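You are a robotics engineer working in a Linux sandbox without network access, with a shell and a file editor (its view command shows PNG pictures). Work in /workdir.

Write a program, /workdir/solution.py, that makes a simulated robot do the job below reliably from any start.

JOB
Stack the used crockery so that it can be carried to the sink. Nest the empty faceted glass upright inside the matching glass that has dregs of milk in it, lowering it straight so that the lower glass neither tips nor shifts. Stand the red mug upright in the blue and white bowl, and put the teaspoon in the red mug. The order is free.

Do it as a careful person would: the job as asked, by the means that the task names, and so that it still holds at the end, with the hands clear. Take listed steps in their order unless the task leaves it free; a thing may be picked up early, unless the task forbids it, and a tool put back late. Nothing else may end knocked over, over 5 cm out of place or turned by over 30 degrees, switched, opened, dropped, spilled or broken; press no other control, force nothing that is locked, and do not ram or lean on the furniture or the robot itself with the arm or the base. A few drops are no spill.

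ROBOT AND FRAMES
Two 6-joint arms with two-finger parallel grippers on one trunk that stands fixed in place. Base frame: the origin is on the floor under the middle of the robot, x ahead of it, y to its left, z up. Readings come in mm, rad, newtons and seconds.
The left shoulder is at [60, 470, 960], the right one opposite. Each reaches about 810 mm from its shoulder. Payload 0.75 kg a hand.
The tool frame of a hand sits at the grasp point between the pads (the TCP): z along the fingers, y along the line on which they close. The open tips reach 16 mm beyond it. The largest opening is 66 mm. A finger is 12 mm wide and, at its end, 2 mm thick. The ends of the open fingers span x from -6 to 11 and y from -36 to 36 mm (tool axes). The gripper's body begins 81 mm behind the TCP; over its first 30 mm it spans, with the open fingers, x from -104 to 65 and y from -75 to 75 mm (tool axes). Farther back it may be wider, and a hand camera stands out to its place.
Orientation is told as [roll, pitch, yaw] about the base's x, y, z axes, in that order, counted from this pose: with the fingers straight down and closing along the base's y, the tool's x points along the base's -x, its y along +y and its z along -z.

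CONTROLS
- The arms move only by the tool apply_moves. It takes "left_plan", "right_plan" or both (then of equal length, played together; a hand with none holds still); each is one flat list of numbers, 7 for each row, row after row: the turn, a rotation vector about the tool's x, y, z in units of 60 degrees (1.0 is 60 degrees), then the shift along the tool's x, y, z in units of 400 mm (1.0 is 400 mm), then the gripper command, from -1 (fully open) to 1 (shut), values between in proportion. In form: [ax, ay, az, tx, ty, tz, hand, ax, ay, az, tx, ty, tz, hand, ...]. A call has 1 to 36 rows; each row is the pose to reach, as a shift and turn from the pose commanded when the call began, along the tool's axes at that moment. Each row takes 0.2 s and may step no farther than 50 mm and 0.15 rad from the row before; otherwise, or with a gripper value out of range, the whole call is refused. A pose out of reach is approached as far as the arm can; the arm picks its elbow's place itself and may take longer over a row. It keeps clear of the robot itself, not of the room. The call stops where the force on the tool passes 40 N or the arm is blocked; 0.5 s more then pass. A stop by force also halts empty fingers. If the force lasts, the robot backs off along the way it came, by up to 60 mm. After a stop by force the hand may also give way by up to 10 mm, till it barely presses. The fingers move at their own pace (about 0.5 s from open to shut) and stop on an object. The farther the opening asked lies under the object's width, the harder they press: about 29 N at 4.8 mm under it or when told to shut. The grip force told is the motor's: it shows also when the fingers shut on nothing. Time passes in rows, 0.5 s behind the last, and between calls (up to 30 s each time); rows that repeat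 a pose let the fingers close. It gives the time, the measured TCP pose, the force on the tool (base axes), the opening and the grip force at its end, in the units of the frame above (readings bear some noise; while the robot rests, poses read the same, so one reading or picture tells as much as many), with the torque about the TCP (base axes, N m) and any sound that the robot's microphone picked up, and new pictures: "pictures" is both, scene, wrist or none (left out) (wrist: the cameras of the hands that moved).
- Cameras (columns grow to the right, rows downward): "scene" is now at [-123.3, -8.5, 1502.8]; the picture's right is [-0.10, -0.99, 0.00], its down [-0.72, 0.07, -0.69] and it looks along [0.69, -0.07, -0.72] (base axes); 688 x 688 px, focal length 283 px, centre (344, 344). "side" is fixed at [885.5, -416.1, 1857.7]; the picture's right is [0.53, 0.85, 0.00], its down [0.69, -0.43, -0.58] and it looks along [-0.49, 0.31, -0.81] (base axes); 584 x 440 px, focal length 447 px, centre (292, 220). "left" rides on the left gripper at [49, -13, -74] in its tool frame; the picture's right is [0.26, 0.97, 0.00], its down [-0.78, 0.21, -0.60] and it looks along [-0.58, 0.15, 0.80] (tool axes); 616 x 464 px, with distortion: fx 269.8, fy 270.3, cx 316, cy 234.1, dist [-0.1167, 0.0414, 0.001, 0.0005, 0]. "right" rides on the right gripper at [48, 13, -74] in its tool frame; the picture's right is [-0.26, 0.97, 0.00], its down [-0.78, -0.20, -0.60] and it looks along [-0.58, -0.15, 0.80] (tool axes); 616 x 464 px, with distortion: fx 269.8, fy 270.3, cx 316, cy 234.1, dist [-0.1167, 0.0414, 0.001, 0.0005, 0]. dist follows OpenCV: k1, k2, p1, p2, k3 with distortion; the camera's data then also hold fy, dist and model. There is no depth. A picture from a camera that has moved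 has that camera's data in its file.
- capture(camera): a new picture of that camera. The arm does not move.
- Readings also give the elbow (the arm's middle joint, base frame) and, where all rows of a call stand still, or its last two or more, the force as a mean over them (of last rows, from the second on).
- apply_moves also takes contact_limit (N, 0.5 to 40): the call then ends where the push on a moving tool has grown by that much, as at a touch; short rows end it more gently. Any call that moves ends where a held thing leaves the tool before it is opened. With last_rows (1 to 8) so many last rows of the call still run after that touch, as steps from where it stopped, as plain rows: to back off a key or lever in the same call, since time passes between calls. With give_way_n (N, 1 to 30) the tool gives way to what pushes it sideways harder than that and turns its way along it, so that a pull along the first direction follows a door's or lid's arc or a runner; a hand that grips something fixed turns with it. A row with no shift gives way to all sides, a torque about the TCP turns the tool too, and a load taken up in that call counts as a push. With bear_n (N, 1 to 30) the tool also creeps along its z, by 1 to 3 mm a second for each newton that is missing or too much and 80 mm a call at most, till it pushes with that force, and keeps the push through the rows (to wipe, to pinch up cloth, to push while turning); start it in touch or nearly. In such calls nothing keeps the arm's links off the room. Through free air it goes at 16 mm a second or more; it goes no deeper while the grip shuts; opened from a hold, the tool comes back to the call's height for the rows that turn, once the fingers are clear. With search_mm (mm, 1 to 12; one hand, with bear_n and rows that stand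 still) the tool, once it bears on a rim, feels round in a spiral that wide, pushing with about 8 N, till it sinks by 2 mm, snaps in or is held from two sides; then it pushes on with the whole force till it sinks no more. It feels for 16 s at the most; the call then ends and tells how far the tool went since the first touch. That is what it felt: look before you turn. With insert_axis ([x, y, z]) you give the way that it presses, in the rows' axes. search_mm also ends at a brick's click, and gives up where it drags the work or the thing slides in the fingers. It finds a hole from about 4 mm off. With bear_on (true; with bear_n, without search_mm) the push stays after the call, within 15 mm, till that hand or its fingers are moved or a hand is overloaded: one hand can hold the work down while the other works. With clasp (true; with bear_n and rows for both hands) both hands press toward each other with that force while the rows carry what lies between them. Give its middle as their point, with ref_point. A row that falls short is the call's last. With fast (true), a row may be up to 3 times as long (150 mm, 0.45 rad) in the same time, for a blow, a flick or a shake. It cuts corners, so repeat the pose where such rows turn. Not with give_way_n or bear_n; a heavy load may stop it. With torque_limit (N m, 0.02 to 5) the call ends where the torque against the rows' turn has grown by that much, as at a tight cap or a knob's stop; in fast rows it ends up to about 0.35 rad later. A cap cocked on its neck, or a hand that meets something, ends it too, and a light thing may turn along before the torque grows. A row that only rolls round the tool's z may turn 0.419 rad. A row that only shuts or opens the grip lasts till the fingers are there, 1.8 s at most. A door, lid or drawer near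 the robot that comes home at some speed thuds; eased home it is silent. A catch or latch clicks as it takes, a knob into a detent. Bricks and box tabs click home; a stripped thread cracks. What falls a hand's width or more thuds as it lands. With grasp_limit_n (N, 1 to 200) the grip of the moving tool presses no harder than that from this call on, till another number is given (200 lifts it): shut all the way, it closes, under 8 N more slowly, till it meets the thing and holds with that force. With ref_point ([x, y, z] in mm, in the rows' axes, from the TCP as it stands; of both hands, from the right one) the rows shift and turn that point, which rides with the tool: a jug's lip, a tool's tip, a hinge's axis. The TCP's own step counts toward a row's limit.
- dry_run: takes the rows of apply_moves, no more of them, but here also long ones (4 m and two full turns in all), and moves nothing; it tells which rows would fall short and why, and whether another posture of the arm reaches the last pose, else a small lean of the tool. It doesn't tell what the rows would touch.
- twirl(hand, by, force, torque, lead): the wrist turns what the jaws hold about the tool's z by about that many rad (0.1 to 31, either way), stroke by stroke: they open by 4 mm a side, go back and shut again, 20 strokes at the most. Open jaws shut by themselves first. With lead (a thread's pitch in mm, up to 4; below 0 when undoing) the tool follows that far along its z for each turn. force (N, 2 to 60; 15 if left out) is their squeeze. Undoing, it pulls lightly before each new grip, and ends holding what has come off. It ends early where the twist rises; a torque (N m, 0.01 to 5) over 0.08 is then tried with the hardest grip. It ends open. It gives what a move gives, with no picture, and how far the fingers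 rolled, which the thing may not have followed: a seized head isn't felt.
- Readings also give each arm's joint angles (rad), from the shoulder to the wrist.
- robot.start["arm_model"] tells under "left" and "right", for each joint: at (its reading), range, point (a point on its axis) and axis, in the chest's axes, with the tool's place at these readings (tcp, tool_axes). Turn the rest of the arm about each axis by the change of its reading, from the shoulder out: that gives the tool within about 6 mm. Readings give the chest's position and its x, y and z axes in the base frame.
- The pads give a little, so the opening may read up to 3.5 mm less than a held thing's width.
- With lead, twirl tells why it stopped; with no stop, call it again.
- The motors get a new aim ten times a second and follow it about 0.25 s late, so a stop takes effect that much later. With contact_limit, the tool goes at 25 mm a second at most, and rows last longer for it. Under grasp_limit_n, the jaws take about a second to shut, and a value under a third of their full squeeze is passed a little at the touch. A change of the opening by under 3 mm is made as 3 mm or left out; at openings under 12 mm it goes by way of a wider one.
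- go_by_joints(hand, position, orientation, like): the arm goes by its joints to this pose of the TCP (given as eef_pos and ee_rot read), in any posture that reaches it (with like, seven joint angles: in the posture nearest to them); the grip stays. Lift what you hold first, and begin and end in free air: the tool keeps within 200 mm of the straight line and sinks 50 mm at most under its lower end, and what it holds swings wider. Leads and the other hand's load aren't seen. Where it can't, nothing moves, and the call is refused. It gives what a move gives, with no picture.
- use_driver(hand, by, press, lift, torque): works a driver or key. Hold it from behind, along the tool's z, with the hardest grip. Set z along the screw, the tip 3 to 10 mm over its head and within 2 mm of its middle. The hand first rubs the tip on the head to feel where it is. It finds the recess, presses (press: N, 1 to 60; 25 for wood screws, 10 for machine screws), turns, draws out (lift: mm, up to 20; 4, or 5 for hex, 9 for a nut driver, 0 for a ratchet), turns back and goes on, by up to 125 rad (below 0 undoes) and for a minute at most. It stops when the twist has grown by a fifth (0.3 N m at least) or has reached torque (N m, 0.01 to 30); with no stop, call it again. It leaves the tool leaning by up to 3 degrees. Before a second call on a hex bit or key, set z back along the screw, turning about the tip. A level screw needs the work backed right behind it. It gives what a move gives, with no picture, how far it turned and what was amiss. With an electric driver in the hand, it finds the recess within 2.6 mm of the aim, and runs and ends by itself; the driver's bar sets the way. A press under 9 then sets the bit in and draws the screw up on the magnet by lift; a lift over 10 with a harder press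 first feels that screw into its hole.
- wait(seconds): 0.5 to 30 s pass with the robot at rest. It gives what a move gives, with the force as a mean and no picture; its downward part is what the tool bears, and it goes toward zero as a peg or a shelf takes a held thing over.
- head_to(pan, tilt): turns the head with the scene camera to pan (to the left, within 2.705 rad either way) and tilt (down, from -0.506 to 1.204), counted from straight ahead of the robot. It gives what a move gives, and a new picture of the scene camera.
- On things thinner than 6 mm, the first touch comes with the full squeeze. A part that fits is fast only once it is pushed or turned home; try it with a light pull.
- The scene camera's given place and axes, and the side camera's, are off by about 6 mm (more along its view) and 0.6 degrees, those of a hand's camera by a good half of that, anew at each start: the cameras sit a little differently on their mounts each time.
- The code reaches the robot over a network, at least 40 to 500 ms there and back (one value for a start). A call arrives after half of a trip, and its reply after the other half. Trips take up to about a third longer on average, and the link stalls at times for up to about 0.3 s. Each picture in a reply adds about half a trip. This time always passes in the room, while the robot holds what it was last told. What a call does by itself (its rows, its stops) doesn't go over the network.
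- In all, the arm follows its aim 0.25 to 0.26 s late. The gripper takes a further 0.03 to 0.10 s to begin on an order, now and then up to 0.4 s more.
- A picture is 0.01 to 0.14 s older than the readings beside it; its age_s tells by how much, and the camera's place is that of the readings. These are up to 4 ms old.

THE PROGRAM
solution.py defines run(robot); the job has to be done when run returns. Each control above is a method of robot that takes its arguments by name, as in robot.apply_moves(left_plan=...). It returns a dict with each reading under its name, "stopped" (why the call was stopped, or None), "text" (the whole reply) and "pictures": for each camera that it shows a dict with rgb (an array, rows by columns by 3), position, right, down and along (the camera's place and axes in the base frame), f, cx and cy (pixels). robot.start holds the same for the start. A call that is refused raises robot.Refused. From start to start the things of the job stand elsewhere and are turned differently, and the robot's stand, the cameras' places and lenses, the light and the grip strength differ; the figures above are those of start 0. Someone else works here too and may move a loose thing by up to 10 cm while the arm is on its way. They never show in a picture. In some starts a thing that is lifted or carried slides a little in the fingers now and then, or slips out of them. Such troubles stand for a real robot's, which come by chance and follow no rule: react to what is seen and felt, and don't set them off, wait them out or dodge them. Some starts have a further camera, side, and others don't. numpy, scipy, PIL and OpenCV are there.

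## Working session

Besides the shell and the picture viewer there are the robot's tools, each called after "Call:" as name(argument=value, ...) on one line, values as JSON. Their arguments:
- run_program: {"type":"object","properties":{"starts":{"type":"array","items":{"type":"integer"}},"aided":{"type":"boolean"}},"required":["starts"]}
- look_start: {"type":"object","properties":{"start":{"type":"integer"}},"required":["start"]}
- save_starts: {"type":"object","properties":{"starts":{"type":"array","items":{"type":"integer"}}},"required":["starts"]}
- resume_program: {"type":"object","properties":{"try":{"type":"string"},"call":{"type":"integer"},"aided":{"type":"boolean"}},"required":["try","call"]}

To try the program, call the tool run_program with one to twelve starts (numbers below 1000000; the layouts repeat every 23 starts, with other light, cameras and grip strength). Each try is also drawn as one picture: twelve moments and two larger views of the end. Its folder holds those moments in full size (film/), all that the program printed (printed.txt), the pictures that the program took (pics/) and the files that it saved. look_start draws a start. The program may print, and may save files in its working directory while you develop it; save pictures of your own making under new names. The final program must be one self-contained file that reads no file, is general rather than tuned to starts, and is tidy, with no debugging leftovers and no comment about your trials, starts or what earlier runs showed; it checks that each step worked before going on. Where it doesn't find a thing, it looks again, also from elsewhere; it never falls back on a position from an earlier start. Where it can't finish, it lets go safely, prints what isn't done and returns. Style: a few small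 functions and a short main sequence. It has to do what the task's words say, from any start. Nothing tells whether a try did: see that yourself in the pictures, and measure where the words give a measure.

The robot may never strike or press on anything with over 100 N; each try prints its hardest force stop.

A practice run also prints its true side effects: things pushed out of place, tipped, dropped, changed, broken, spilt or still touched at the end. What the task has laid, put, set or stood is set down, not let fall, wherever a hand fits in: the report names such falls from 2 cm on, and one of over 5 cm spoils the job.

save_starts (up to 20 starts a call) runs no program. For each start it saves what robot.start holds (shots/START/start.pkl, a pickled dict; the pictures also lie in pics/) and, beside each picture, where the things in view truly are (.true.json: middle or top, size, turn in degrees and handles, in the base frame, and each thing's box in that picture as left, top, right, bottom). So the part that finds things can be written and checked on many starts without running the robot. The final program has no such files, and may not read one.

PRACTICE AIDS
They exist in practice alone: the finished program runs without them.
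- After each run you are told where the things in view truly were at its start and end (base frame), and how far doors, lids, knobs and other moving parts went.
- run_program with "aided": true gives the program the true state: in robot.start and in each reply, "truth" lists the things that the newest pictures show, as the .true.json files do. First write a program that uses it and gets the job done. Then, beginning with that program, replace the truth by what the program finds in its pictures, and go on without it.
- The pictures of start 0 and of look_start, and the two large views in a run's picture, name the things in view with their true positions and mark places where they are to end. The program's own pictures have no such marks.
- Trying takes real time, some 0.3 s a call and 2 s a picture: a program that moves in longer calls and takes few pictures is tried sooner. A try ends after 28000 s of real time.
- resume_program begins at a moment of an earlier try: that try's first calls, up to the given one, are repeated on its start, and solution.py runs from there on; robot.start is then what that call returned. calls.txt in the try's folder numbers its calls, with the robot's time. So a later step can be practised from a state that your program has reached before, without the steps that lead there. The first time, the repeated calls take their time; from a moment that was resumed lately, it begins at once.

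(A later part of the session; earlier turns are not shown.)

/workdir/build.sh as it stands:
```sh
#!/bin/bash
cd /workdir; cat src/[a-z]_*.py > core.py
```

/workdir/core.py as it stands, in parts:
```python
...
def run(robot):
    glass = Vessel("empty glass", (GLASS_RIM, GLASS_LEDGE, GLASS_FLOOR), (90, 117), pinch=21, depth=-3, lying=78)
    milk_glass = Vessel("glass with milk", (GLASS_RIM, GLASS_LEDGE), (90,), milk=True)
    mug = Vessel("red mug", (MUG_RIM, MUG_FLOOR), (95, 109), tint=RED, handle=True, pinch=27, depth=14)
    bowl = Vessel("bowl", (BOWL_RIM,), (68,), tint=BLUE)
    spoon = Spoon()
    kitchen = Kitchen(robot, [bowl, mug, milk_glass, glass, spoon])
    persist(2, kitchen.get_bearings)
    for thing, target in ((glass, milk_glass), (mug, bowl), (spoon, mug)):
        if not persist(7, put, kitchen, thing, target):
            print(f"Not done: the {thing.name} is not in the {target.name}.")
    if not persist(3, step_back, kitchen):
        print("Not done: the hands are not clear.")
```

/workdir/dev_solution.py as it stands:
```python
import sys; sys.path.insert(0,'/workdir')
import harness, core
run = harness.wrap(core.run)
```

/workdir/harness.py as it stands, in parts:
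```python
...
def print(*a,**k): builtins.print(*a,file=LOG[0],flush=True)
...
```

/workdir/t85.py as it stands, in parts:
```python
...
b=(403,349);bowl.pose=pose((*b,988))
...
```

```bash
cd /workdir && python -c "
import cv2,numpy as np
names='220_right 237_right 239_right 259_left 266_left 277_left 292_left 311_left 328_left 346_left 362_left 398_left'.split()
ims=[]
for n in names:
    im=cv2.imread(f'runs/051_start243/pics/{n}.png');im=cv2.resize(im,(462,348));cv2.putText(im,n,(5,20),0,0.7,(0,255,255),2);ims.append(im)
cv2.imwrite('v/a.png',np.vstack([np.hstack(ims[i:i+4]) for i in range(0,12,4)]))
"; sed -n 310,400p runs/051_start243/calls.txt | tr '\n' ';'; cat harness.py
```

```text
310 600.6 s apply_moves;311 601.8 s apply_moves;312 603.0 s apply_moves;313 604.4 s apply_moves;314 605.6 s apply_moves;315 606.4 s apply_moves;316 607.9 s apply_moves;317 610.1 s apply_moves;318 610.2 s capture;319 613.2 s apply_moves;320 614.6 s apply_moves;321 616.8 s apply_moves;322 619.4 s apply_moves;323 620.8 s apply_moves;324 625.7 s apply_moves;325 625.8 s capture;326 630.9 s apply_moves;327 631.0 s capture;328 636.5 s apply_moves;329 636.6 s capture;330 642.1 s apply_moves;331 642.2 s capture;332 645.9 s apply_moves;333 646.0 s capture;334 649.2 s apply_moves;335 649.3 s capture;336 652.2 s apply_moves;337 653.6 s apply_moves;338 654.9 s apply_moves;339 656.1 s apply_moves;340 657.7 s apply_moves;341 659.0 s apply_moves;342 660.2 s apply_moves;343 661.4 s apply_moves;344 662.6 s apply_moves;345 663.9 s apply_moves;346 665.1 s apply_moves;347 666.3 s apply_moves;348 667.5 s apply_moves;349 668.3 s apply_moves;350 669.7 s apply_moves;351 671.9 s apply_moves;352 672.1 s capture;353 680.1 s apply_moves;354 681.3 s apply_moves;355 681.4 s capture;356 683.9 s apply_moves;357 685.1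 s apply_moves;358 686.7 s apply_moves;359 687.9 s apply_moves;360 689.2 s apply_moves;361 690.4 s apply_moves;362 691.6 s apply_moves;363 692.8 s apply_moves;364 694.1 s apply_moves;365 695.3 s apply_moves;366 696.5 s apply_moves;367 697.7 s apply_moves;368 698.9 s apply_moves;369 700.1 s apply_moves;370 701.4 s apply_moves;371 702.6 s apply_moves;372 703.8 s apply_moves;373 705.0 s apply_moves;374 706.2 s apply_moves;375 707.6 s apply_moves;376 709.9 s apply_moves;377 711.1 s apply_moves;378 712.5 s apply_moves;379 719.4 s apply_moves;380 719.5 s capture;381 723.9 s apply_moves;import pickle,sys,numpy as np,traceback,time,cv2
np.set_printoptions(suppress=True,precision=1,linewidth=220)
import core
DEG=core.DEG
import builtins
LOG=[None]
def print(*a,**k): builtins.print(*a,file=LOG[0],flush=True)
class Wrap:
    def __init__(s,robot):
        s._r=robot;s.log=[];s.start=robot.start;s.Refused=robot.Refused;s.last=robot.start;s.n=0;s.tr={};s.pic=None;s.t=0;s.note(robot.start)
    def note(s,r):
        s.t=r.get('time',s.t)
        for n in set(t['name'] for t in r.get('truth',[])): s.tr[n]=sorted([t for t in r['truth'] if t['name']==n and 'centre' in t],key=lambda t:-t['centre'][1])
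        s.now=[t for t in r.get('truth',[]) if t['name'] in NAMES.values()]
    def __getattr__(s,n):
        f=getattr(s._r,n)
        def g(**k):
            r=f(**k);s.n+=1;s.last=r;s.note(r)
            s.log.append((s.n,n,{a:np.float32(b) if 'plan' in a else b for a,b in k.items()},{a:b for a,b in r.items() if a not in('pictures','text')}))
            if r.get('pictures'): s.pic=list(r['pictures'].values())[0]
            if r.get('stopped'): print('   STOP',s.n,r['stopped'][:200])
            for l in r['text'].split('\n'):
                if 'sound' in l or 'heard' in l: print('   SOUND',s.n,l)
            return r
        return g
NAMES={'empty glass':'faceted glass','glass with milk':'faceted glass','red mug':'mug','bowl':'cereal bowl','teaspoon':'teaspoon'}
def centre(t):
    c=np.array(t['centre'],float)
    if t['name']=='mug': c[:2]-=19*np.array([np.cos(t['yaw']*DEG),np.sin(t['yaw']*DEG)])
    c[2]+=t['size'][2]/2*(-1 if t['name']=='teaspoon' else 1);return c
def desc(T): return 'None' if T is None else f'{T[:3,3]} yaw {core.heading(T[:,0])/DEG:.0f} tilt {np.arccos(min(1,T[2,2]))/DEG:.1f}'
def moved_stat(th,v):
    ring,level=(core.MILK,core.MILK_LEVEL) if th.milk else (th.ring,th.pose[2,3])
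    c=np.clip(ring.contrast(v,core.poses_at(core.level_grid(th.pose[:2,3],6,level,1))[:,:,None],core.spokes(90)),-.3,1)
    s=np.nansum(.2-c,-1);i=np.unravel_index(s.argmin(),s.shape)
    return f'sum {s.min():.1f} seen {np.isfinite(c[i]).sum()} at {np.array(i)-6}'
def wrap(fn):
    def run(robot):
        LOG[0]=open('log.txt','w');core.print=lambda *a:(print(*a),builtins.print(f'c{w.n}',*a))
        w=Wrap(robot);views=[];calls=[];t0=time.time()
        def tru(thing,T):
            ts=[t for t in w.now if t['name']==NAMES[thing.name]]
            if not ts or T is None: return ''
            t=min(ts,key=lambda t:core.norm(centre(t)-T[:3,3]));return f'| err {T[:3,3]-centre(t)} true yaw {t["yaw"]} tilt {t["tilt"]}'
        def patch(o,n,after=None,before=None):
            f=getattr(o,n)
            def g(*a,**k):
                if before: before(*a,**k)
                r=f(*a,**k)
                if after: after(r,*a,**k)
                return r
            setattr(o,n,g)
        def hv(v,pic,tool,mount,gap):
            v.k=len(views);views.append(dict(pic={**pic,'rgb':cv2.imencode('.jpg',pic['rgb'],[cv2.IMWRITE_JPEG_QUALITY,97,cv2.IMWRITE_JPEG_SAMPLING_FACTOR,cv2.IMWRITE_JPEG_SAMPLING_FACTOR_444])[1]},tool=tool,mount=mount,gap=gap,truth=w.now,call=w.n))
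        patch(core,'hand_view',hv)
        last={}
        patch(core,'fit_rim',lambda r,*a:last.update(a=r[1]))
        patch(core,'sharpness',lambda r,*a:last.update(a=r[r.sum(1).argmax()].min()))
        for cls in(core.Vessel,core.Spoon):
            def after(r,th,v,near,*a):
                calls.append(('measure',th.name,v.k,near,r))
                print(f' v{v.k} c{w.n} {th.name}: a={last.get("a",0):.2f}',desc(r),'' if r is None else f'd {(r-near)[:3,3]}',tru(th,r if r is not None else near))
            patch(cls,'measure',after)
            def after(r,th,v,tool,hold,gap):
                T=None if r is None else tool@r
                calls.append(('held',th.name,v.k,tool@hold,T))
                print(f' v{v.k} c{w.n} HELD {th.name}: a={last.get("a",0):.2f}',desc(T),'' if r is None else f'hold {r[:3,3]} chg {core.difference(r,hold)*(1,1,1,57,57,57)}',tru(th,T if r is not None else tool@hold))
            patch(cls,'measure_held',after)
            patch(cls,'turned',lambda r,th,*a:print('  located',th.name,desc(r),tru(th,r)))
            patch(cls,'is_in',lambda r,th,*a:print(f'  IS_IN v{a[0].k}',th.name,r,round(float(last.get('a',0)),2),desc(th.pose),r and [(t['name'][:5],*map(int,t['centre']),t['tilt']) for t in w.now]))
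        steps=[]
        low={}
        def sent(r,h,aims):
            if 'T' in low:
                d=core.difference(h.tool,low['T']);steps.append(f'{(h.aim-low["T"])[2,3]:.0f}:{d[2]:.1f}/{h.reply[h.side+"_contact_force"][2]:.0f}');low['d']=d
        patch(core.Hand,'send',sent)
        def lowered(r,h,T): print(f'   lower c{w.n} left {r:.1f} gap {h.gap} off',low['d'][:2],' '.join(steps[:1]+['..']+steps[1:][-6:]));low.clear()
        patch(core.Hand,'lower',lowered,before=lambda h,T:(steps.clear(),low.update(T=T)))
        patch(core.Hand,'settle',lambda r,h,T:core.norm(core.difference(h.tool,T)*(1,1,.5,80,80,40))>2 and print(f'   settle c{w.n} off',core.difference(h.tool,T)*(1,1,1,57,57,57)))
        patch(core.Hand,'calibrate',lambda r,h:print('calib',h.side,len(h.survey.views),h.survey.errors[:6]/DEG,(h.survey.mount-h.told_mount)[:3,3]))
        patch(core.Hand,'let_go',before=lambda h:print('  let go',h.gap,h.load and desc(h.tool@h.hold)))
        patch(core,'carry_to',lambda r,k,h,g:print(f'  carried c{w.n} t{w.t:.0f} lowest',round(h.lowest(h.tool)-920),'off',(h.tool@h.hold-g)[:2,3],h.joints))
        patch(core,'plan',lambda r,k,th,t,*a:print(f'PLAN t{w.t:.0f}',th.name,r[0].side,'tilt',round(np.arcsin(r[1][2,0])/DEG),r[0].survey.joints(th.pose@r[1]),'relay' if r[2] is not None else '',r[0].survey.errors[:6]/DEG,r[0].survey.errors[6:9],len(r[0].survey.matches)))
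        patch(core.Vessel,'has_moved',lambda r,th,v:(calls.append(('moved',th.name,v.k,th.pose,None)),print(f'  MOVED? v{v.k}',th.name,r,moved_stat(th,v))))
        if hasattr(core,'swivel'):
            patch(core.Vessel,'lying_axis',lambda r,th,v,m:print(f' v{v.k} c{w.n} AXIS',th.name,r is not None and (r[:3,3],round(core.heading(r[:,0])/DEG)),getattr(th,'debug',''),[(t['centre'],t['yaw'],t['tilt']) for t in w.now if t['name']=='mug']))
            patch(core,'swivel',lambda r,k,th,a:(w.capture(camera=k.hand_near(a[:3,3]).side),print(f'SWIVEL c{w.n}',th.name,[(t['centre'],t['yaw'],t['tilt']) for t in w.now if t['name']=='mug'])))
        patch(core.Kitchen,'spot',lambda r,k,v,th:print('overview',th.name,[T[:2,3].round() for T in r]))
        try: fn(w)
        finally:
            print('END t',w.t,'calls',w.n,'real',round(time.time()-t0))
            pickle.dump(dict(views=views,calls=calls,moves=w.log),open('log.pkl','wb'))
    return run
__all__=[n for n in dir() if n!='print' and n[0]!='_']+['load','sheet','label','ortho']
def load(run):
    import glob
    D=pickle.load(open((glob.glob(f'/workdir/runs/{run}/log.pkl') or glob.glob(f'/workdir/runs/{run}*/log.pkl'))[0],'rb'))
    class L:
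        calls=D['calls'];moves=D.get('moves');raw=D['views']
        def __len__(s): return len(D['views'])
        def __getitem__(s,k):
            d=D['views'][k];pic={**d['pic'],'rgb':cv2.imdecode(d['pic']['rgb'],1)}
            v=core.hand_view(pic,d['tool'],d['mount'],d['gap']);v.rgb=pic['rgb'];v.tool=d['tool'];v.truth=d['truth'];v.gap=d['gap'];v.k=k;return v
    return L()
def sheet(ims,path='/workdir/v/a.png',n=3,size=None):
    ims=[np.ascontiguousarray(np.clip(i,0,255).astype(np.uint8)) for i in ims]
    size=size or ims[0].shape[1::-1]
    ims=[cv2.resize(i,size,interpolation=cv2.INTER_AREA if i.shape[1]>size[0] else cv2.INTER_CUBIC) for i in ims]
    while len(ims)%n: ims.append(ims[0]*0)
    cv2.imwrite(path,np.vstack([np.hstack(ims[i:i+n]) for i in range(0,len(ims),n)])[:,:,::-1])
def label(im,t):
    im=np.ascontiguousarray(np.clip(im,0,255).astype(np.uint8));cv2.putText(im,str(t),(8,24),0,.8,(255,255,0),2);return im
def ortho(v,P): return np.nan_to_num(np.exp(v.sample(P,np.eye(3)))-10)
```

View /workdir/v/a.png

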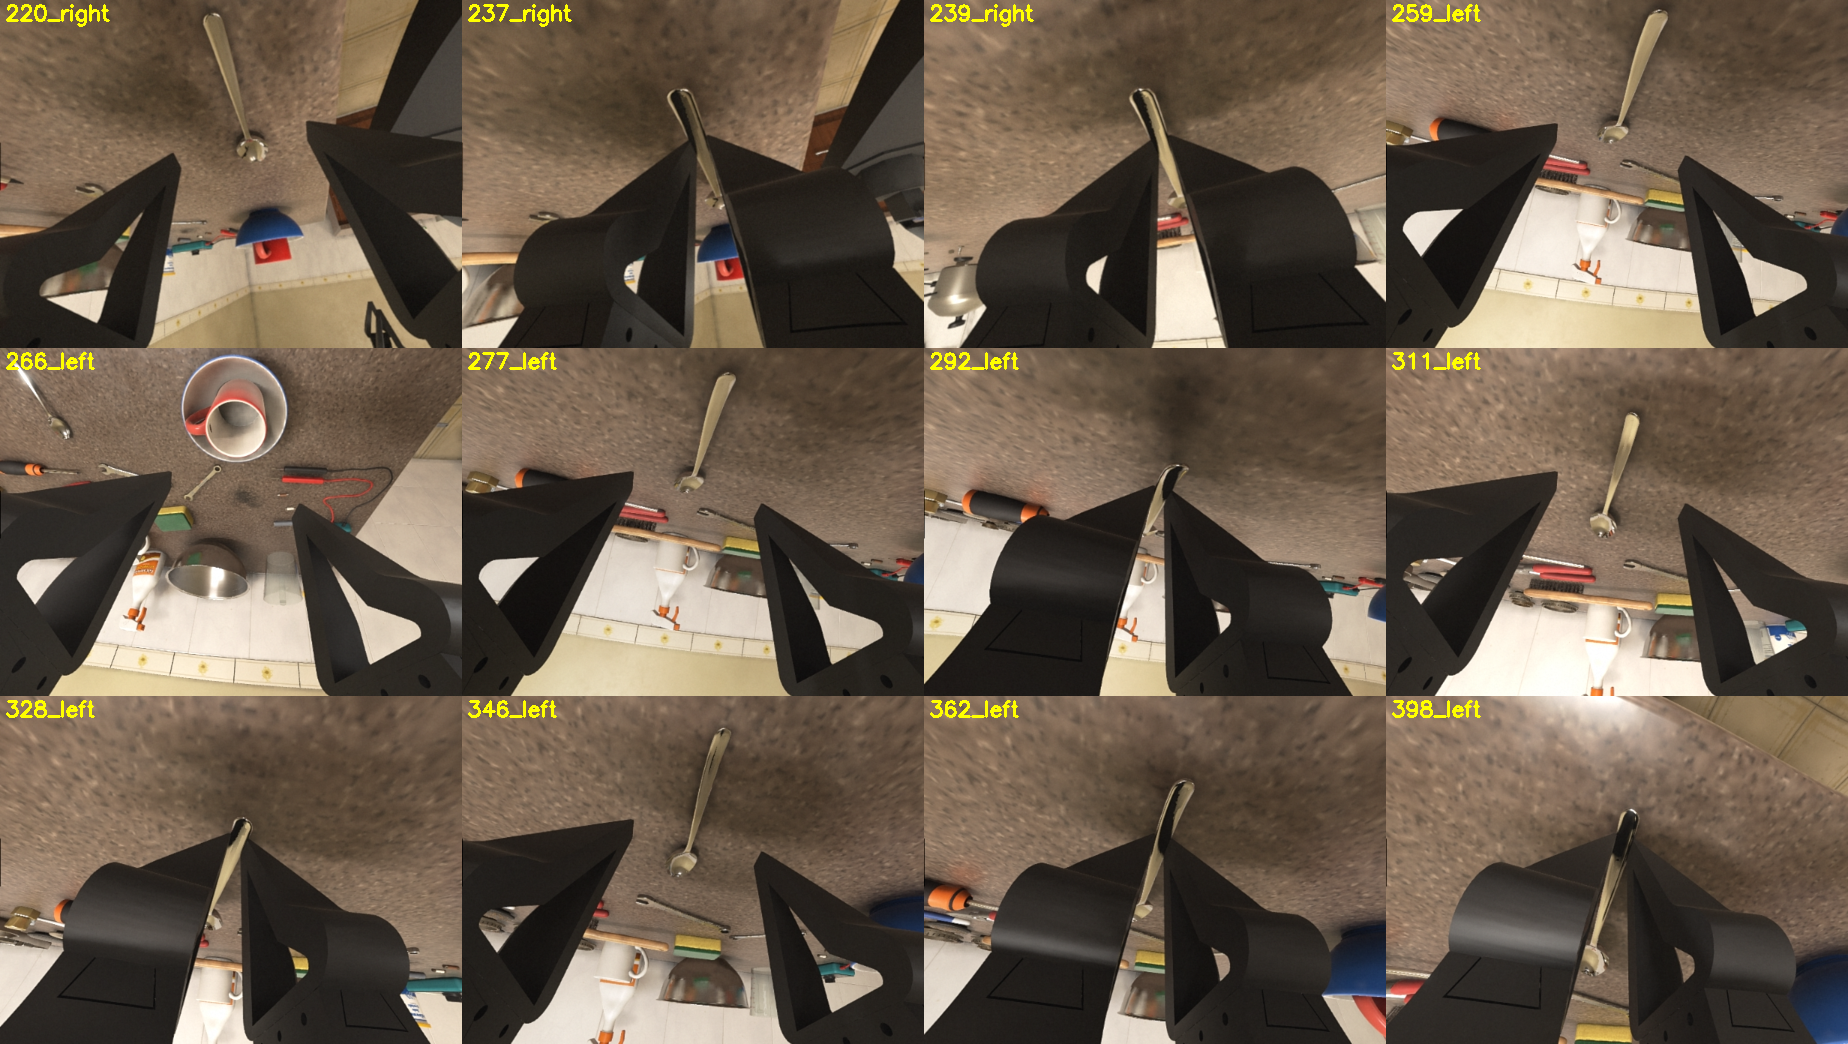

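```bash
cd /workdir && cmp core.py core_051.py && cp dev_solution.py solution.py
```

```text
(no output)
```

Call:
run_program(starts=[243], aided=true)

```text
start 243: the program ran to its end; ended at 292 s after 167 calls; force stops 0; side effects: none; picture: runs/052_start243/film.png
truly, at the start (base frame, mm): faceted glass middle [465.0, -242.0, 965.0], turned 117.0 degrees; faceted glass middle [507.0, -401.0, 965.0], turned 5.0 degrees; mug middle [515.0, 120.0, 967.0], turned -90.0 degrees; cereal bowl middle [466.0, 351.0, 954.0], turned -45.0 degrees; teaspoon middle [370.0, 76.0, 927.0], turned 105.0 degrees; black probe middle [595.0, 478.0, 926.0], turned -90.0 degrees; red probe middle [620.0, 478.0, 926.0], turned -90.0 degrees; hob screw middle [640.0, -460.0, 928.0], turned -90.0 degrees; hob screw middle [636.0, -550.0, 923.0], turned -87.0 degrees; hob screw middle [662.0, -518.0, 923.0], turned 47.0 degrees; plug fuse middle [669.0, 455.0, 923.0], turned -82.0 degrees; black test lead middle [634.0, 635.0, 923.0]; red test lead middle [658.0, 595.0, 923.0]; blanking cap middle [670.0, -330.0, 944.0], turned -90.0 degrees
truly, at the end (base frame, mm): faceted glass middle [506.0, -398.0, 996.0], turned 90.0 degrees; faceted glass middle [506.0, -399.0, 965.0], turned 8.0 degrees; mug middle [466.0, 339.0, 981.0], turned -90.0 degrees; cereal bowl middle [466.0, 351.0, 954.0], turned -45.0 degrees; teaspoon middle [467.0, 332.0, 1006.0], turned 92.0 degrees; black probe middle [595.0, 478.0, 926.0], turned -90.0 degrees; red probe middle [620.0, 478.0, 926.0], turned -90.0 degrees; hob screw middle [640.0, -460.0, 928.0], turned -90.0 degrees; hob screw middle [636.0, -550.0, 923.0], turned -87.0 degrees
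truly, parts that move: tool drawer slides from 0 (shut) to 420 (open) mm: 0 at the start, 0 to 0 on the way, 0 at the end; crockery door turns from 0 (shut) to 100 (open) degrees: 0 at the start, 0 to 0 on the way, 0 at the end; multimeter dial turns from -90 (shut) to 90 (open) degrees: 0 at the start, 0 to 0 on the way, 0 at the end
```

```bash
cd /workdir && cp core_051.py solution.py; cat runs/052_start243/printed.txt; grep -n "teaspoon\|lower\|carried\|let go\|SOUND" runs/052_start243/log.txt | cut -c1-230 | tail -40
```

```text
5:overview teaspoon [array([365.,  80.]), array([549.,  82.]), array([486., 190.])]
18:   lower c36 left -0.0 gap 28.1 off [-0.8  0.5] 17:20.4/7 .. 10:12.0/6 7:9.4/7 4:6.5/6 1:3.9/8 -2:-0.0/7
21:  carried c40 t72 lowest 129 off [2.8 0.1] [0.1 0.2 1.1 0.2 1.8 2. ]
24:   lower c55 left 1.5 gap 4.1 off [-0.2  1.2] 81:68.4/9 .. 30:18.8/6 24:13.6/4 19:11.8/4 14:8.4/6 7:4.9/4 -0:1.5/7
25:  let go 4.1 [ 504.1 -398.8 1041.6] yaw -30 tilt 0.4
39:   lower c85 left -1.0 gap 28.1 off [-0.   0.8] 39:23.4/7 .. 30:17.4/8 26:13.7/7 23:10.3/6 20:8.0/6 17:3.9/5 12:-1.0/5
42:  carried c89 t159 lowest 107 off [ 1.9 -1.4] [-0.1  0.1  1.3 -0.3  1.7 -1.8]
44:  carried c91 t162 lowest 109 off [0.4 1.8] [-0.2  0.1  1.3 -0.2  1.7 -1.8]
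47:   lower c106 left 14.0 gap 4.8 off [-0.7 -1. ] 84:76.0/6 .. 18:23.0/6 13:17.3/5 9:14.7/6 6:14.4/17 3:13.9/19 8:14.0/-2
48:  let go 4.8 [ 467.1  357.  1029.4] yaw -90 tilt 0.9
55:  IS_IN v26 teaspoon False 1.0 [365.4  80.  920. ] yaw 105 tilt 0.0 False
56: v27 c118 teaspoon: a=0.83 [373.7  75.1 920. ] yaw 106 tilt 0.0 d [ 1.3 -1.4  0. ] | err [ 3.7 -0.9  0. ] true yaw 105.0 tilt 0
57: v28 c120 teaspoon: a=0.91 [374.   74.9 920. ] yaw 105 tilt 0.0 d [ 0.3 -0.2  0. ] | err [ 4.  -1.1  0. ] true yaw 105.0 tilt 0
58:  located teaspoon [374.   74.9 920. ] yaw 105 tilt 0.0 | err [ 4.  -1.1  0. ] true yaw 105.0 tilt 0
59:PLAN t211 teaspoon left tilt 5 [-0.9  0.7  1.   0.   1.4 -2.8]  [ 1.3 -0.  -0.3 -2.9 -0.2  3. ] [-0.6  0.2 -0.1] 34
60: v29 c122 teaspoon: a=0.93 [373.4  75.  920. ] yaw 105 tilt 0.0 d [-0.6  0.1  0. ] | err [ 3.4 -1.   0. ] true yaw 105.0 tilt 0
61: v30 c124 teaspoon: a=0.97 [373.4  75.1 920. ] yaw 105 tilt 0.0 d [-0.   0.1  0. ] | err [ 3.4 -0.9  0. ] true yaw 105.0 tilt 0
62:   lower c136 left 8.6 gap 27.6 off [0.3 0.1] 46:29.9/5 .. 9:12.8/7 6:9.6/7 3:8.5/14 0:8.5/17 -3:8.4/20 5:8.6/-3
63: v31 c139 HELD teaspoon: a=0.91 [376.   76.1 936.4] yaw 104 tilt 0.3 hold [-42.7  -1.   13. ] chg [ 1.7 -1.   0.1  0.   0.   0. ] | err [ 5.  -1.9 -0.6] true yaw 105.0 tilt 0
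65:  carried c141 t251 lowest 153 off [ 0.9 -0. ] [ 0.2  0.2  1.5 -1.4  1.8 -1.5]
66: v32 c142 HELD teaspoon: a=0.91 [ 468.5  346.9 1143.3] yaw 88 tilt 80.0 hold [-43.1  -0.   13. ] chg [-0.3  1.  -0.   0.   0.   0. ] | err [ 1.5 -3.1  7.3] true yaw 85.0 tilt 86
68:   lower c160 left -0.1 gap 7.9 off [0. 0.] 83:97.2/6 .. 2:14.7/4 -1:12.8/6 -4:9.6/6 -7:5.3/5 -10:3.2/5 -12:-0.1/5
69:  let go 7.9 [ 468.4  346.8 1009.8] yaw 92 tilt 80.2
71:  IS_IN v33 teaspoon True 0.98 [ 468.5  346.9 1006.9] yaw 90 tilt 80.0 [('facet', 506, -398, 996, 1), ('facet', 506, -399, 965, 0), ('mug', 466, 339, 981, 1), ('cerea', 466, 351, 954, 0), ('teasp', 467, 332, 1006, 72)]
```

```bash
cd /workdir && sed -i 's/persist(7, put/persist(10, put/' src/g_job.py && ./build.sh; diff core.py core_051.py; cp core.py core_053.py && cp core_053.py solution.py && python -m py_compile solution.py && (python -m pyflakes solution.py 2>/dev/null; true)
```

```text
1351c1351
<         if not persist(10, put, kitchen, thing, target):
---
>         if not persist(7, put, kitchen, thing, target):
```

Call:
run_program(starts=[248,249,250,251,252,253,254,255,256,257,258,259], aided=false)

```text
start 248: the program ran to its end; ended at 329 s after 187 calls; force stops 0; side effects: none; picture: runs/053_start248/film.png
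truly, at the start (base frame, mm): faceted glass middle [448.0, -80.0, 965.0], turned 31.0 degrees; faceted glass middle [428.0, -293.0, 965.0], turned 76.0 degrees; mug middle [450.0, 84.0, 967.0], turned -108.0 degrees; cereal bowl middle [379.0, 368.0, 954.0], turned -52.0 degrees; teaspoon middle [310.0, 110.0, 927.0], turned -73.0 degrees; hob screw middle [590.0, -510.0, 928.0], turned -90.0 degrees; hob screw middle [586.0, -600.0, 923.0], turned -87.0 degrees; blanking cap middle [620.0, -380.0, 944.0], turned -90.0 degrees; hob screw middle [612.0, -568.0, 923.0], turned 47.0 degrees; gas union middle [620.0, -380.0, 935.0], turned -90.0 degrees; cross-head screwdriver middle [550.0, -170.0, 934.0], turned 86.0 degrees; spanner middle [575.0, 60.0, 924.0], turned -107.0 degrees; tool drawer middle [515.0, -531.0, 774.0], slid to 0.0 (shut 0.0, open 420.0); spanner middle [595.0, 215.0, 923.0], turned -42.0 degrees
truly, at the end (base frame, mm): faceted glass middle [428.0, -293.0, 997.0], turned 31.0 degrees; faceted glass middle [428.0, -293.0, 965.0], turned 76.0 degrees; mug middle [379.0, 354.0, 979.0], turned -92.0 degrees; cereal bowl middle [379.0, 368.0, 954.0], turned -52.0 degrees; teaspoon middle [391.0, 391.0, 999.0], turned -118.0 degrees; black probe middle [545.0, 428.0, 926.0], turned -90.0 degrees; red probe middle [570.0, 428.0, 926.0], turned -90.0 degrees; hob screw middle [590.0, -510.0, 928.0], turned -90.0 degrees; black test lead middle [584.0, 585.0, 923.0]; red test lead middle [608.0, 545.0, 923.0]; hob screw middle [586.0, -600.0, 923.0], turned -87.0 degrees; blanking cap middle [620.0, -380.0, 944.0], turned -90.0 degrees; plug fuse middle [619.0, 405.0, 923.0], turned -82.0 degrees; hob screw middle [612.0, -568.0, 923.0],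 turned 47.0 degrees; gas union middle [620.0, -380.0, 935.0], turned -90.0 degrees; cross-head screwdriver middle [550.0, -170.0, 934.0], turned 86.0 degrees
truly, parts that move: tool drawer slides from 0 (shut) to 420 (open) mm: 0 at the start, 0 to 0 on the way, 0 at the end
Trouble: the red mug is no longer where it was.

start 249: the program ran to its end; ended at 360 s after 177 calls; force stops 0; side effects: none; picture: runs/053_start249/film.png
truly, at the start (base frame, mm): faceted glass middle [481.0, -97.0, 965.0], turned 87.0 degrees; faceted glass middle [542.0, -288.0, 965.0], turned 174.0 degrees; mug middle [540.0, 36.0, 967.0], turned 36.0 degrees; cereal bowl middle [503.0, 323.0, 954.0], turned -169.0 degrees; teaspoon middle [436.0, 160.0, 927.0], turned 173.0 degrees
truly, at the end (base frame, mm): faceted glass middle [543.0, -288.0, 999.0], turned 57.0 degrees; faceted glass middle [542.0, -288.0, 965.0], turned 174.0 degrees; mug middle [506.0, 335.0, 981.0], turned 76.0 degrees; cereal bowl middle [503.0, 323.0, 954.0], turned -169.0 degrees; teaspoon middle [523.0, 328.0, 1003.0], turned -152.0 degrees; black probe middle [645.0, 478.0, 926.0], turned -90.0 degrees
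truly, parts that move: tool drawer slides from 0 (shut) to 420 (open) mm: 0 at the start, 0 to 0 on the way, 0 at the end

start 250: the program ran to its end; ended at 422 s after 218 calls; force stops 0; side effects: none; picture: runs/053_start250/film.png
truly, at the start (base frame, mm): faceted glass middle [351.0, -197.0, 965.0], turned -139.0 degrees; faceted glass middle [471.0, -397.0, 965.0], turned 24.0 degrees; mug middle [441.0, 113.0, 967.0], turned 89.0 degrees; cereal bowl middle [392.0, 280.0, 954.0], turned 170.0 degrees; teaspoon middle [344.0, 8.0, 927.0], turned 107.0 degrees; black probe middle [545.0, 378.0, 926.0], turned -90.0 degrees; red probe middle [570.0, 378.0, 926.0], turned -90.0 degrees; black test lead middle [584.0, 535.0, 923.0]; hob screw middle [590.0, -560.0, 928.0], turned -90.0 degrees; blanking cap middle [620.0, -430.0, 944.0], turned -90.0 degrees; red test lead middle [608.0, 495.0, 923.0]; cross-head screwdriver middle [550.0, -220.0, 934.0], turned 86.0 degrees; gas union middle [620.0, -430.0, 935.0], turned -90.0 degrees; hob screw middle [586.0, -650.0, 923.0], turned -87.0 degrees; plug fuse middle [619.0, 355.0, 923.0], turned -82.0 degrees; hob screw middle [612.0, -618.0, 923.0], turned 47.0 degrees
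truly, at the end (base frame, mm): faceted glass middle [471.0, -397.0, 993.0], turned 178.0 degrees; faceted glass middle [471.0, -397.0, 965.0], turned 23.0 degrees; mug middle [400.0, 289.0, 980.0], turned 69.0 degrees; cereal bowl middle [396.0, 276.0, 954.0], turned 171.0 degrees; teaspoon middle [397.0, 253.0, 1002.0], turned 107.0 degrees; black probe middle [545.0, 378.0, 926.0], turned -90.0 degrees; red probe middle [570.0, 378.0, 926.0], turned -90.0 degrees; black test lead middle [584.0, 535.0, 923.0]; red test lead middle [608.0, 495.0, 923.0]; hob screw middle [590.0, -560.0, 928.0], turned -90.0 degrees; cross-head screwdriver middle [550.0, -220.0, 934.0], turned 86.0 degrees; blanking cap middle [620.0, -430.0, 944.0], turned -90.0 degrees; gas union middle [620.0, -430.0, 935.0], turned -90.0 degrees; hob screw middle [586.0, -650.0, 923.0], turned -87.0 degrees; hob screw middle [612.0, -618.0, 923.0], turned 47.0 degrees
truly, parts that move: tool drawer slides from 0 (shut) to 420 (open) mm: 0 at the start, 0 to 0 on the way, 0 at the end

start 251: the program ran to its end; ended at 306 s after 176 calls; force stops 0; side effects: none; picture: runs/053_start251/film.png
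truly, at the start (base frame, mm): faceted glass middle [417.0, -47.0, 965.0], turned 74.0 degrees; faceted glass middle [483.0, -412.0, 965.0], turned 68.0 degrees; mug middle [510.0, 131.0, 967.0], turned -84.0 degrees; cereal bowl middle [477.0, 338.0, 954.0], turned 9.0 degrees; teaspoon middle [402.0, 157.0, 927.0], turned 81.0 degrees
truly, at the end (base frame, mm): faceted glass middle [483.0, -412.0, 999.0], turned 28.0 degrees; faceted glass middle [483.0, -412.0, 965.0], turned 68.0 degrees; mug middle [479.0, 325.0, 980.0], turned -86.0 degrees; cereal bowl middle [477.0, 337.0, 954.0], turned 10.0 degrees; teaspoon middle [476.0, 318.0, 1005.0], turned 90.0 degrees; black probe middle [645.0, 478.0, 926.0], turned -90.0 degrees
truly, parts that move: tool drawer slides from 0 (shut) to 420 (open) mm: 0 at the start, 0 to 0 on the way, 0 at the end

start 252: the program ran to its end; ended at 454 s after 226 calls; force stops 0; side effects: none; picture: runs/053_start252/film.png
truly, at the start (base frame, mm): faceted glass middle [382.0, -254.0, 965.0], turned -117.0 degrees; faceted glass middle [408.0, -407.0, 965.0], turned 86.0 degrees; mug middle [461.0, -100.0, 967.0], turned 97.0 degrees; cereal bowl middle [399.0, 123.0, 954.0], turned -53.0 degrees; teaspoon middle [328.0, -109.0, 927.0], turned 102.0 degrees; black test lead middle [584.0, 435.0, 923.0]; black probe middle [545.0, 278.0, 926.0], turned -90.0 degrees; red test lead middle [608.0, 395.0, 923.0]; red probe middle [570.0, 278.0, 926.0], turned -90.0 degrees; cross-head screwdriver middle [550.0, -320.0, 934.0], turned 86.0 degrees; spanner middle [575.0, -90.0, 924.0], turned -107.0 degrees; pliers middle [621.0, -302.0, 928.0], turned -81.0 degrees
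truly, at the end (base frame, mm): faceted glass middle [409.0, -407.0, 996.0], turned -151.0 degrees; faceted glass middle [409.0, -406.0, 965.0], turned 85.0 degrees; mug middle [410.0, 128.0, 980.0], turned 16.0 degrees; cereal bowl middle [399.0, 122.0, 954.0], turned -53.0 degrees; teaspoon middle [406.0, 142.0, 1001.0], turned -130.0 degrees; cross-head screwdriver middle [550.0, -320.0, 934.0], turned 86.0 degrees; black test lead middle [584.0, 435.0, 923.0]; black probe middle [545.0, 278.0, 926.0], turned -90.0 degrees; blanking cap middle [620.0, -530.0, 944.0], turned -90.0 degrees; gas union middle [620.0, -530.0, 935.0], turned -90.0 degrees; red test lead middle [608.0, 395.0, 923.0]; red probe middle [570.0, 278.0, 926.0], turned -90.0 degrees; hob screw middle [590.0, -660.0, 928.0], turned -90.0 degrees; pliers middle [621.0, -302.0, 928.0], turned -81.0 degrees
truly, parts that move: multimeter dial turns from -90 (shut) to 90 (open) degrees: 0 at the start, 0 to 0 on the way, 0 at the end; crockery door turns from 0 (shut) to 100 (open) degrees: 0 at the start, 0 to 0 on the way, 0 at the end

start 253: the program ran to its end; ended at 595 s after 310 calls; force stops 0; side effects: none; picture: runs/053_start253/film.png
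truly, at the start (base frame, mm): faceted glass middle [527.0, -132.0, 965.0], turned 124.0 degrees; faceted glass middle [541.0, -402.0, 965.0], turned -56.0 degrees; mug middle [542.0, 7.0, 967.0], turned 81.0 degrees; cereal bowl middle [455.0, 228.0, 954.0], turned 135.0 degrees; teaspoon middle [418.0, 30.0, 927.0], turned 98.0 degrees; black probe middle [645.0, 377.0, 926.0], turned -90.0 degrees; red probe middle [670.0, 377.0, 926.0], turned -90.0 degrees
truly, at the end (base frame, mm): faceted glass middle [541.0, -402.0, 998.0], turned 91.0 degrees; faceted glass middle [541.0, -402.0, 965.0], turned -55.0 degrees; mug middle [459.0, 240.0, 980.0], turned 76.0 degrees; cereal bowl middle [455.0, 228.0, 954.0], turned 136.0 degrees; teaspoon middle [465.0, 206.0, 1003.0], turned 121.0 degrees; black probe middle [645.0, 377.0, 926.0], turned -90.0 degrees
truly, parts that move: multimeter dial turns from -90 (shut) to 90 (open) degrees: 0 at the start, 0 to 0 on the way, 0 at the end; tool drawer slides from 0 (shut) to 420 (open) mm: 0 at the start, 0 to 0 on the way, 0 at the end; crockery door turns from 0 (shut) to 100 (open) degrees: 0 at the start, 0 to 0 on the way, 0 at the end
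Trouble: the red mug keeps sliding in the fingers.

start 254: the program ran to its end; ended at 289 s after 176 calls; force stops 0; side effects: none; picture: runs/053_start254/film.png
truly, at the start (base frame, mm): faceted glass middle [385.0, -42.0, 965.0], turned 0.0 degrees; faceted glass middle [464.0, -300.0, 965.0], turned -175.0 degrees; mug middle [415.0, 207.0, 967.0], turned -90.0 degrees; cereal bowl middle [304.0, 398.0, 954.0], turned 148.0 degrees; teaspoon middle [267.0, 196.0, 927.0], turned -129.0 degrees; hob screw middle [536.0, -500.0, 923.0], turned -87.0 degrees; hob screw middle [540.0, -410.0, 928.0], turned -90.0 degrees; hob screw middle [562.0, -468.0, 923.0], turned 47.0 degrees; insulating tape middle [550.0, -630.0, 929.0], turned -90.0 degrees; spanner middle [545.0, 315.0, 923.0], turned -42.0 degrees; spanner middle [525.0, 160.0, 924.0], turned -107.0 degrees; blanking cap middle [570.0, -280.0, 944.0], turned -90.0 degrees; gas union middle [570.0, -280.0, 935.0], turned -90.0 degrees; tool drawer middle [465.0, -431.0, 774.0], slid to 0.0 (shut 0.0, open 420.0); black probe middle [495.0, 528.0, 926.0], turned -90.0 degrees; hob screw middle [654.0, -430.0, 932.0], turned -90.0 degrees
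truly, at the end (base frame, mm): faceted glass middle [464.0, -300.0, 998.0], turned -28.0 degrees; faceted glass middle [464.0, -300.0, 965.0], turned -175.0 degrees; mug middle [305.0, 384.0, 980.0], turned -90.0 degrees; cereal bowl middle [304.0, 398.0, 954.0], turned 148.0 degrees; teaspoon middle [323.0, 418.0, 1000.0], turned -133.0 degrees; black probe middle [495.0, 528.0, 926.0], turned -90.0 degrees; red probe middle [520.0, 528.0, 926.0], turned -90.0 degrees; hob screw middle [536.0, -500.0, 923.0], turned -87.0 degrees; hob screw middle [540.0, -410.0, 928.0], turned -90.0 degrees; hob screw middle [562.0, -468.0, 923.0], turned 47.0 degrees; plug fuse middle [569.0, 505.0, 923.0], turned -82.0 degrees; spanner middle [545.0, 315.0, 923.0], turned -42.0 degrees; insulating tape middle [550.0, -630.0, 929.0], turned -90.0 degrees; red test lead middle [558.0, 645.0, 923.0]; black test lead middle [534.0, 685.0, 923.0]; blanking cap middle [570.0, -280.0, 944.0], turned -90.0 degrees
truly, parts that move: tool drawer slides from 0 (shut) to 420 (open) mm: 0 at the start, 0 to 0 on the way, 0 at the end

start 255: the program ran to its end; ended at 321 s after 165 calls; force stops 0; side effects: none; picture: runs/053_start255/film.png
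truly, at the start (base frame, mm): faceted glass middle [485.0, -198.0, 965.0], turned -20.0 degrees; faceted glass middle [435.0, -442.0, 965.0], turned 76.0 degrees; mug middle [422.0, 134.0, 967.0], turned 160.0 degrees; cereal bowl middle [436.0, 358.0, 954.0], turned -169.0 degrees; teaspoon middle [409.0, -57.0, 927.0], turned -55.0 degrees; black probe middle [645.0, 428.0, 926.0], turned -90.0 degrees; red probe middle [670.0, 428.0, 926.0], turned -90.0 degrees
truly, at the end (base frame, mm): faceted glass middle [435.0, -442.0, 992.0], turned -52.0 degrees; faceted glass middle [435.0, -442.0, 965.0], turned 76.0 degrees; mug middle [427.0, 353.0, 981.0], turned -159.0 degrees; cereal bowl middle [438.0, 358.0, 954.0], turned -170.0 degrees; teaspoon middle [444.0, 338.0, 1006.0], turned 93.0 degrees; black probe middle [645.0, 428.0, 926.0], turned -90.0 degrees
truly, parts that move: multimeter dial turns from -90 (shut) to 90 (open) degrees: 0 at the start, 0 to 0 on the way, 0 at the end; tool drawer slides from 0 (shut) to 420 (open) mm: 0 at the start, 0 to 0 on the way, 0 at the end; crockery door turns from 0 (shut) to 100 (open) degrees: 0 at the start, 0 to 0 on the way, 0 at the end

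start 256: the program ran to its end; ended at 368 s after 196 calls; force stops 0; side effects: none; picture: runs/053_start256/film.png
truly, at the start (base frame, mm): faceted glass middle [425.0, -44.0, 965.0], turned -174.0 degrees; faceted glass middle [463.0, -277.0, 965.0], turned 10.0 degrees; mug middle [488.0, 83.0, 967.0], turned -18.0 degrees; cereal bowl middle [440.0, 404.0, 954.0], turned 142.0 degrees; teaspoon middle [371.0, 220.0, 927.0], turned 178.0 degrees; hob screw middle [636.0, -500.0, 923.0], turned -87.0 degrees; hob screw middle [640.0, -410.0, 928.0], turned -90.0 degrees; hob screw middle [662.0, -468.0, 923.0], turned 47.0 degrees; insulating tape middle [650.0, -630.0, 929.0], turned -90.0 degrees
truly, at the end (base frame, mm): faceted glass middle [463.0, -277.0, 998.0], turned 180.0 degrees; faceted glass middle [463.0, -277.0, 965.0], turned 10.0 degrees; mug middle [454.0, 398.0, 980.0], turned -19.0 degrees; cereal bowl middle [441.0, 403.0, 954.0], turned 142.0 degrees; teaspoon middle [452.0, 419.0, 1002.0], turned -131.0 degrees; black probe middle [595.0, 528.0, 926.0], turned -90.0 degrees; red probe middle [620.0, 528.0, 926.0], turned -90.0 degrees; hob screw middle [636.0, -500.0, 923.0], turned -87.0 degrees; hob screw middle [640.0, -410.0, 928.0], turned -90.0 degrees; hob screw middle [662.0, -468.0, 923.0], turned 47.0 degrees
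truly, parts that move: tool drawer slides from 0 (shut) to 420 (open) mm: 0 at the start, 0 to 0 on the way, 0 at the end
Trouble: the red mug is no longer where it was.

start 257: the program ran to its end; ended at 343 s after 180 calls; force stops 0; side effects: none; picture: runs/053_start257/film.png
truly, at the start (base frame, mm): faceted glass middle [348.0, -135.0, 965.0], turned -56.0 degrees; faceted glass middle [443.0, -378.0, 965.0], turned 24.0 degrees; mug middle [399.0, 5.0, 967.0], turned -72.0 degrees; cereal bowl middle [403.0, 349.0, 954.0], turned 119.0 degrees; teaspoon middle [298.0, 128.0, 927.0], turned -99.0 degrees; black probe middle [545.0, 478.0, 926.0], turned -90.0 degrees; red probe middle [570.0, 478.0, 926.0], turned -90.0 degrees; hob screw middle [590.0, -460.0, 928.0], turned -90.0 degrees; hob screw middle [586.0, -550.0, 923.0], turned -87.0 degrees; hob screw middle [612.0, -518.0, 923.0], turned 47.0 degrees; plug fuse middle [619.0, 455.0, 923.0], turned -82.0 degrees; black test lead middle [584.0, 635.0, 923.0]; red test lead middle [608.0, 595.0, 923.0]; blanking cap middle [620.0, -330.0, 944.0], turned -90.0 degrees; gas union middle [620.0, -330.0, 935.0], turned -90.0 degrees; insulating tape middle [600.0, -680.0, 929.0], turned -90.0 degrees
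truly, at the end (base frame, mm): faceted glass middle [443.0, -378.0, 999.0], turned -93.0 degrees; faceted glass middle [443.0, -378.0, 965.0], turned 24.0 degrees; mug middle [415.0, 348.0, 980.0], turned -3.0 degrees; cereal bowl middle [403.0, 349.0, 954.0], turned 119.0 degrees; teaspoon middle [419.0, 349.0, 1003.0], turned -179.0 degrees; black probe middle [545.0, 478.0, 926.0], turned -90.0 degrees; red probe middle [570.0, 478.0, 926.0], turned -90.0 degrees; hob screw middle [590.0, -460.0, 928.0], turned -90.0 degrees; hob screw middle [586.0, -550.0, 923.0], turned -87.0 degrees; hob screw middle [612.0, -518.0, 923.0], turned 47.0 degrees; plug fuse middle [619.0, 455.0, 923.0], turned -82.0 degrees; black test lead middle [584.0, 635.0, 923.0]; red test lead middle [608.0, 595.0, 923.0]; blanking cap middle [620.0, -330.0, 944.0], turned -90.0 degrees; gas union middle [620.0, -330.0, 935.0], turned -90.0 degrees; spanner middle [595.0, 265.0, 923.0], turned -42.0 degrees
truly, parts that move: tool drawer slides from 0 (shut) to 420 (open) mm: 0 at the start, 0 to 0 on the way, 0 at the end

start 258: the program ran to its end; ended at 414 s after 216 calls; force stops 0; side effects: none; picture: runs/053_start258/film.png
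truly, at the start (base frame, mm): faceted glass middle [475.0, -188.0, 965.0], turned 166.0 degrees; faceted glass middle [446.0, -304.0, 965.0], turned 71.0 degrees; mug middle [538.0, 89.0, 967.0], turned -84.0 degrees; cereal bowl middle [467.0, 345.0, 954.0], turned 121.0 degrees; teaspoon middle [409.0, 88.0, 927.0], turned -105.0 degrees; black probe middle [645.0, 478.0, 926.0], turned -90.0 degrees; red probe middle [670.0, 478.0, 926.0], turned -90.0 degrees
truly, at the end (base frame, mm): faceted glass middle [446.0, -303.0, 996.0], turned 169.0 degrees; faceted glass middle [446.0, -303.0, 965.0], turned 70.0 degrees; mug middle [470.0, 331.0, 979.0], turned -80.0 degrees; cereal bowl middle [468.0, 344.0, 954.0], turned 120.0 degrees; teaspoon middle [490.0, 351.0, 1002.0], turned -178.0 degrees; black probe middle [645.0, 478.0, 926.0], turned -90.0 degrees
truly, parts that move: tool drawer slides from 0 (shut) to 420 (open) mm: 0 at the start, 0 to 0 on the way, 0 at the end
Trouble: the red mug is no longer where it was.
Trouble: the red mug is not between the fingers.

start 259: the program ran to its end; ended at 345 s after 189 calls; force stops 0; side effects: none; picture: runs/053_start259/film.png
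truly, at the start (base frame, mm): faceted glass middle [423.0, -198.0, 965.0], turned -37.0 degrees; faceted glass middle [426.0, -442.0, 965.0], turned -19.0 degrees; mug middle [470.0, 80.0, 967.0], turned -60.0 degrees; cereal bowl middle [412.0, 274.0, 954.0], turned -21.0 degrees; teaspoon middle [380.0, 80.0, 927.0], turned -90.0 degrees; black probe middle [595.0, 428.0, 926.0], turned -90.0 degrees; red probe middle [620.0, 428.0, 926.0], turned -90.0 degrees; hob screw middle [640.0, -510.0, 928.0], turned -90.0 degrees; black test lead middle [634.0, 585.0, 923.0]; hob screw middle [636.0, -600.0, 923.0], turned -87.0 degrees; red test lead middle [658.0, 545.0, 923.0]; blanking cap middle [670.0, -380.0, 944.0], turned -90.0 degrees; hob screw middle [662.0, -568.0, 923.0], turned 47.0 degrees; plug fuse middle [669.0, 405.0, 923.0], turned -82.0 degrees; gas union middle [670.0, -380.0, 935.0], turned -90.0 degrees; cross-head screwdriver middle [600.0, -170.0, 934.0], turned 86.0 degrees
truly, at the end (base frame, mm): faceted glass middle [427.0, -442.0, 998.0], turned -87.0 degrees; faceted glass middle [427.0, -442.0, 965.0], turned -19.0 degrees; mug middle [414.0, 261.0, 980.0], turned -79.0 degrees; cereal bowl middle [412.0, 274.0, 954.0], turned -21.0 degrees; teaspoon middle [425.0, 296.0, 1003.0], turned -134.0 degrees; black probe middle [595.0, 428.0, 926.0], turned -90.0 degrees; red probe middle [620.0, 428.0, 926.0], turned -90.0 degrees; hob screw middle [640.0, -510.0, 928.0], turned -90.0 degrees; black test lead middle [634.0, 585.0, 923.0]; hob screw middle [636.0, -600.0, 923.0], turned -87.0 degrees; red test lead middle [658.0, 545.0, 923.0]
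truly, parts that move: multimeter dial turns from -90 (shut) to 90 (open) degrees: 0 at the start, 0 to 0 on the way, 0 at the end; tool drawer slides from 0 (shut) to 420 (open) mm: 0 at the start, 0 to 0 on the way, 0 at the end
Trouble: the empty glass is no longer where it was.
```

```bash
cd /workdir && cmp solution.py core_053.py && cmp solution.py runs/053_start259/solution.py && echo "solution.py = tested version" && grep -n "^import\|^from\|open(\|truth" solution.py; python -c "
import cv2,numpy as np,glob
ims=[]
for s in range(248,260):
    last=sorted(glob.glob(f'runs/053_start{s}/pics/*_left.png')+glob.glob(f'runs/053_start{s}/pics/*_right.png'))[-1]
    im=cv2.resize(cv2.imread(last),(462,348));cv2.putText(im,str(s),(5,22),0,0.8,(0,255,255),2);ims.append(im)
cv2.imwrite('v/a.png',np.vstack([np.hstack(ims[i:i+4]) for i in range(0,12,4)]))
ims=[]
for s in range(248,260):
    f=sorted(glob.glob(f'runs/053_start{s}/film/*'))
    if s==248: print(f)
    im=cv2.imread(f'runs/053_start{s}/film.png')[600:1000,120:520][90:260];im=cv2.resize(im,None,fx=1.55,fy=1.55,interpolation=cv2.INTER_CUBIC);cv2.putText(im,str(s),(5,22),0,0.8,(0,0,255),2);ims.append(im)
cv2.imwrite('v/b.png',np.vstack([np.hstack(ims[i:i+3]) for i in range(0,12,3)]))
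"
```

```text
solution.py = tested version
7:import itertools
8:from dataclasses import dataclass
10:import cv2
11:import numpy as np
12:from scipy.optimize import least_squares
13:from scipy.spatial.transform import Rotation
['runs/053_start248/film/00_0s.png', 'runs/053_start248/film/01_8s.png', 'runs/053_start248/film/02_39s.png', 'runs/053_start248/film/03_60s.png', 'runs/053_start248/film/04_77s.png', 'runs/053_start248/film/05_104s.png', 'runs/053_start248/film/06_127s.png', 'runs/053_start248/film/07_162s.png', 'runs/053_start248/film/08_192s.png', 'runs/053_start248/film/09_229s.png', 'runs/053_start248/film/10_291s.png', 'runs/053_start248/film/11_329s.png']
```

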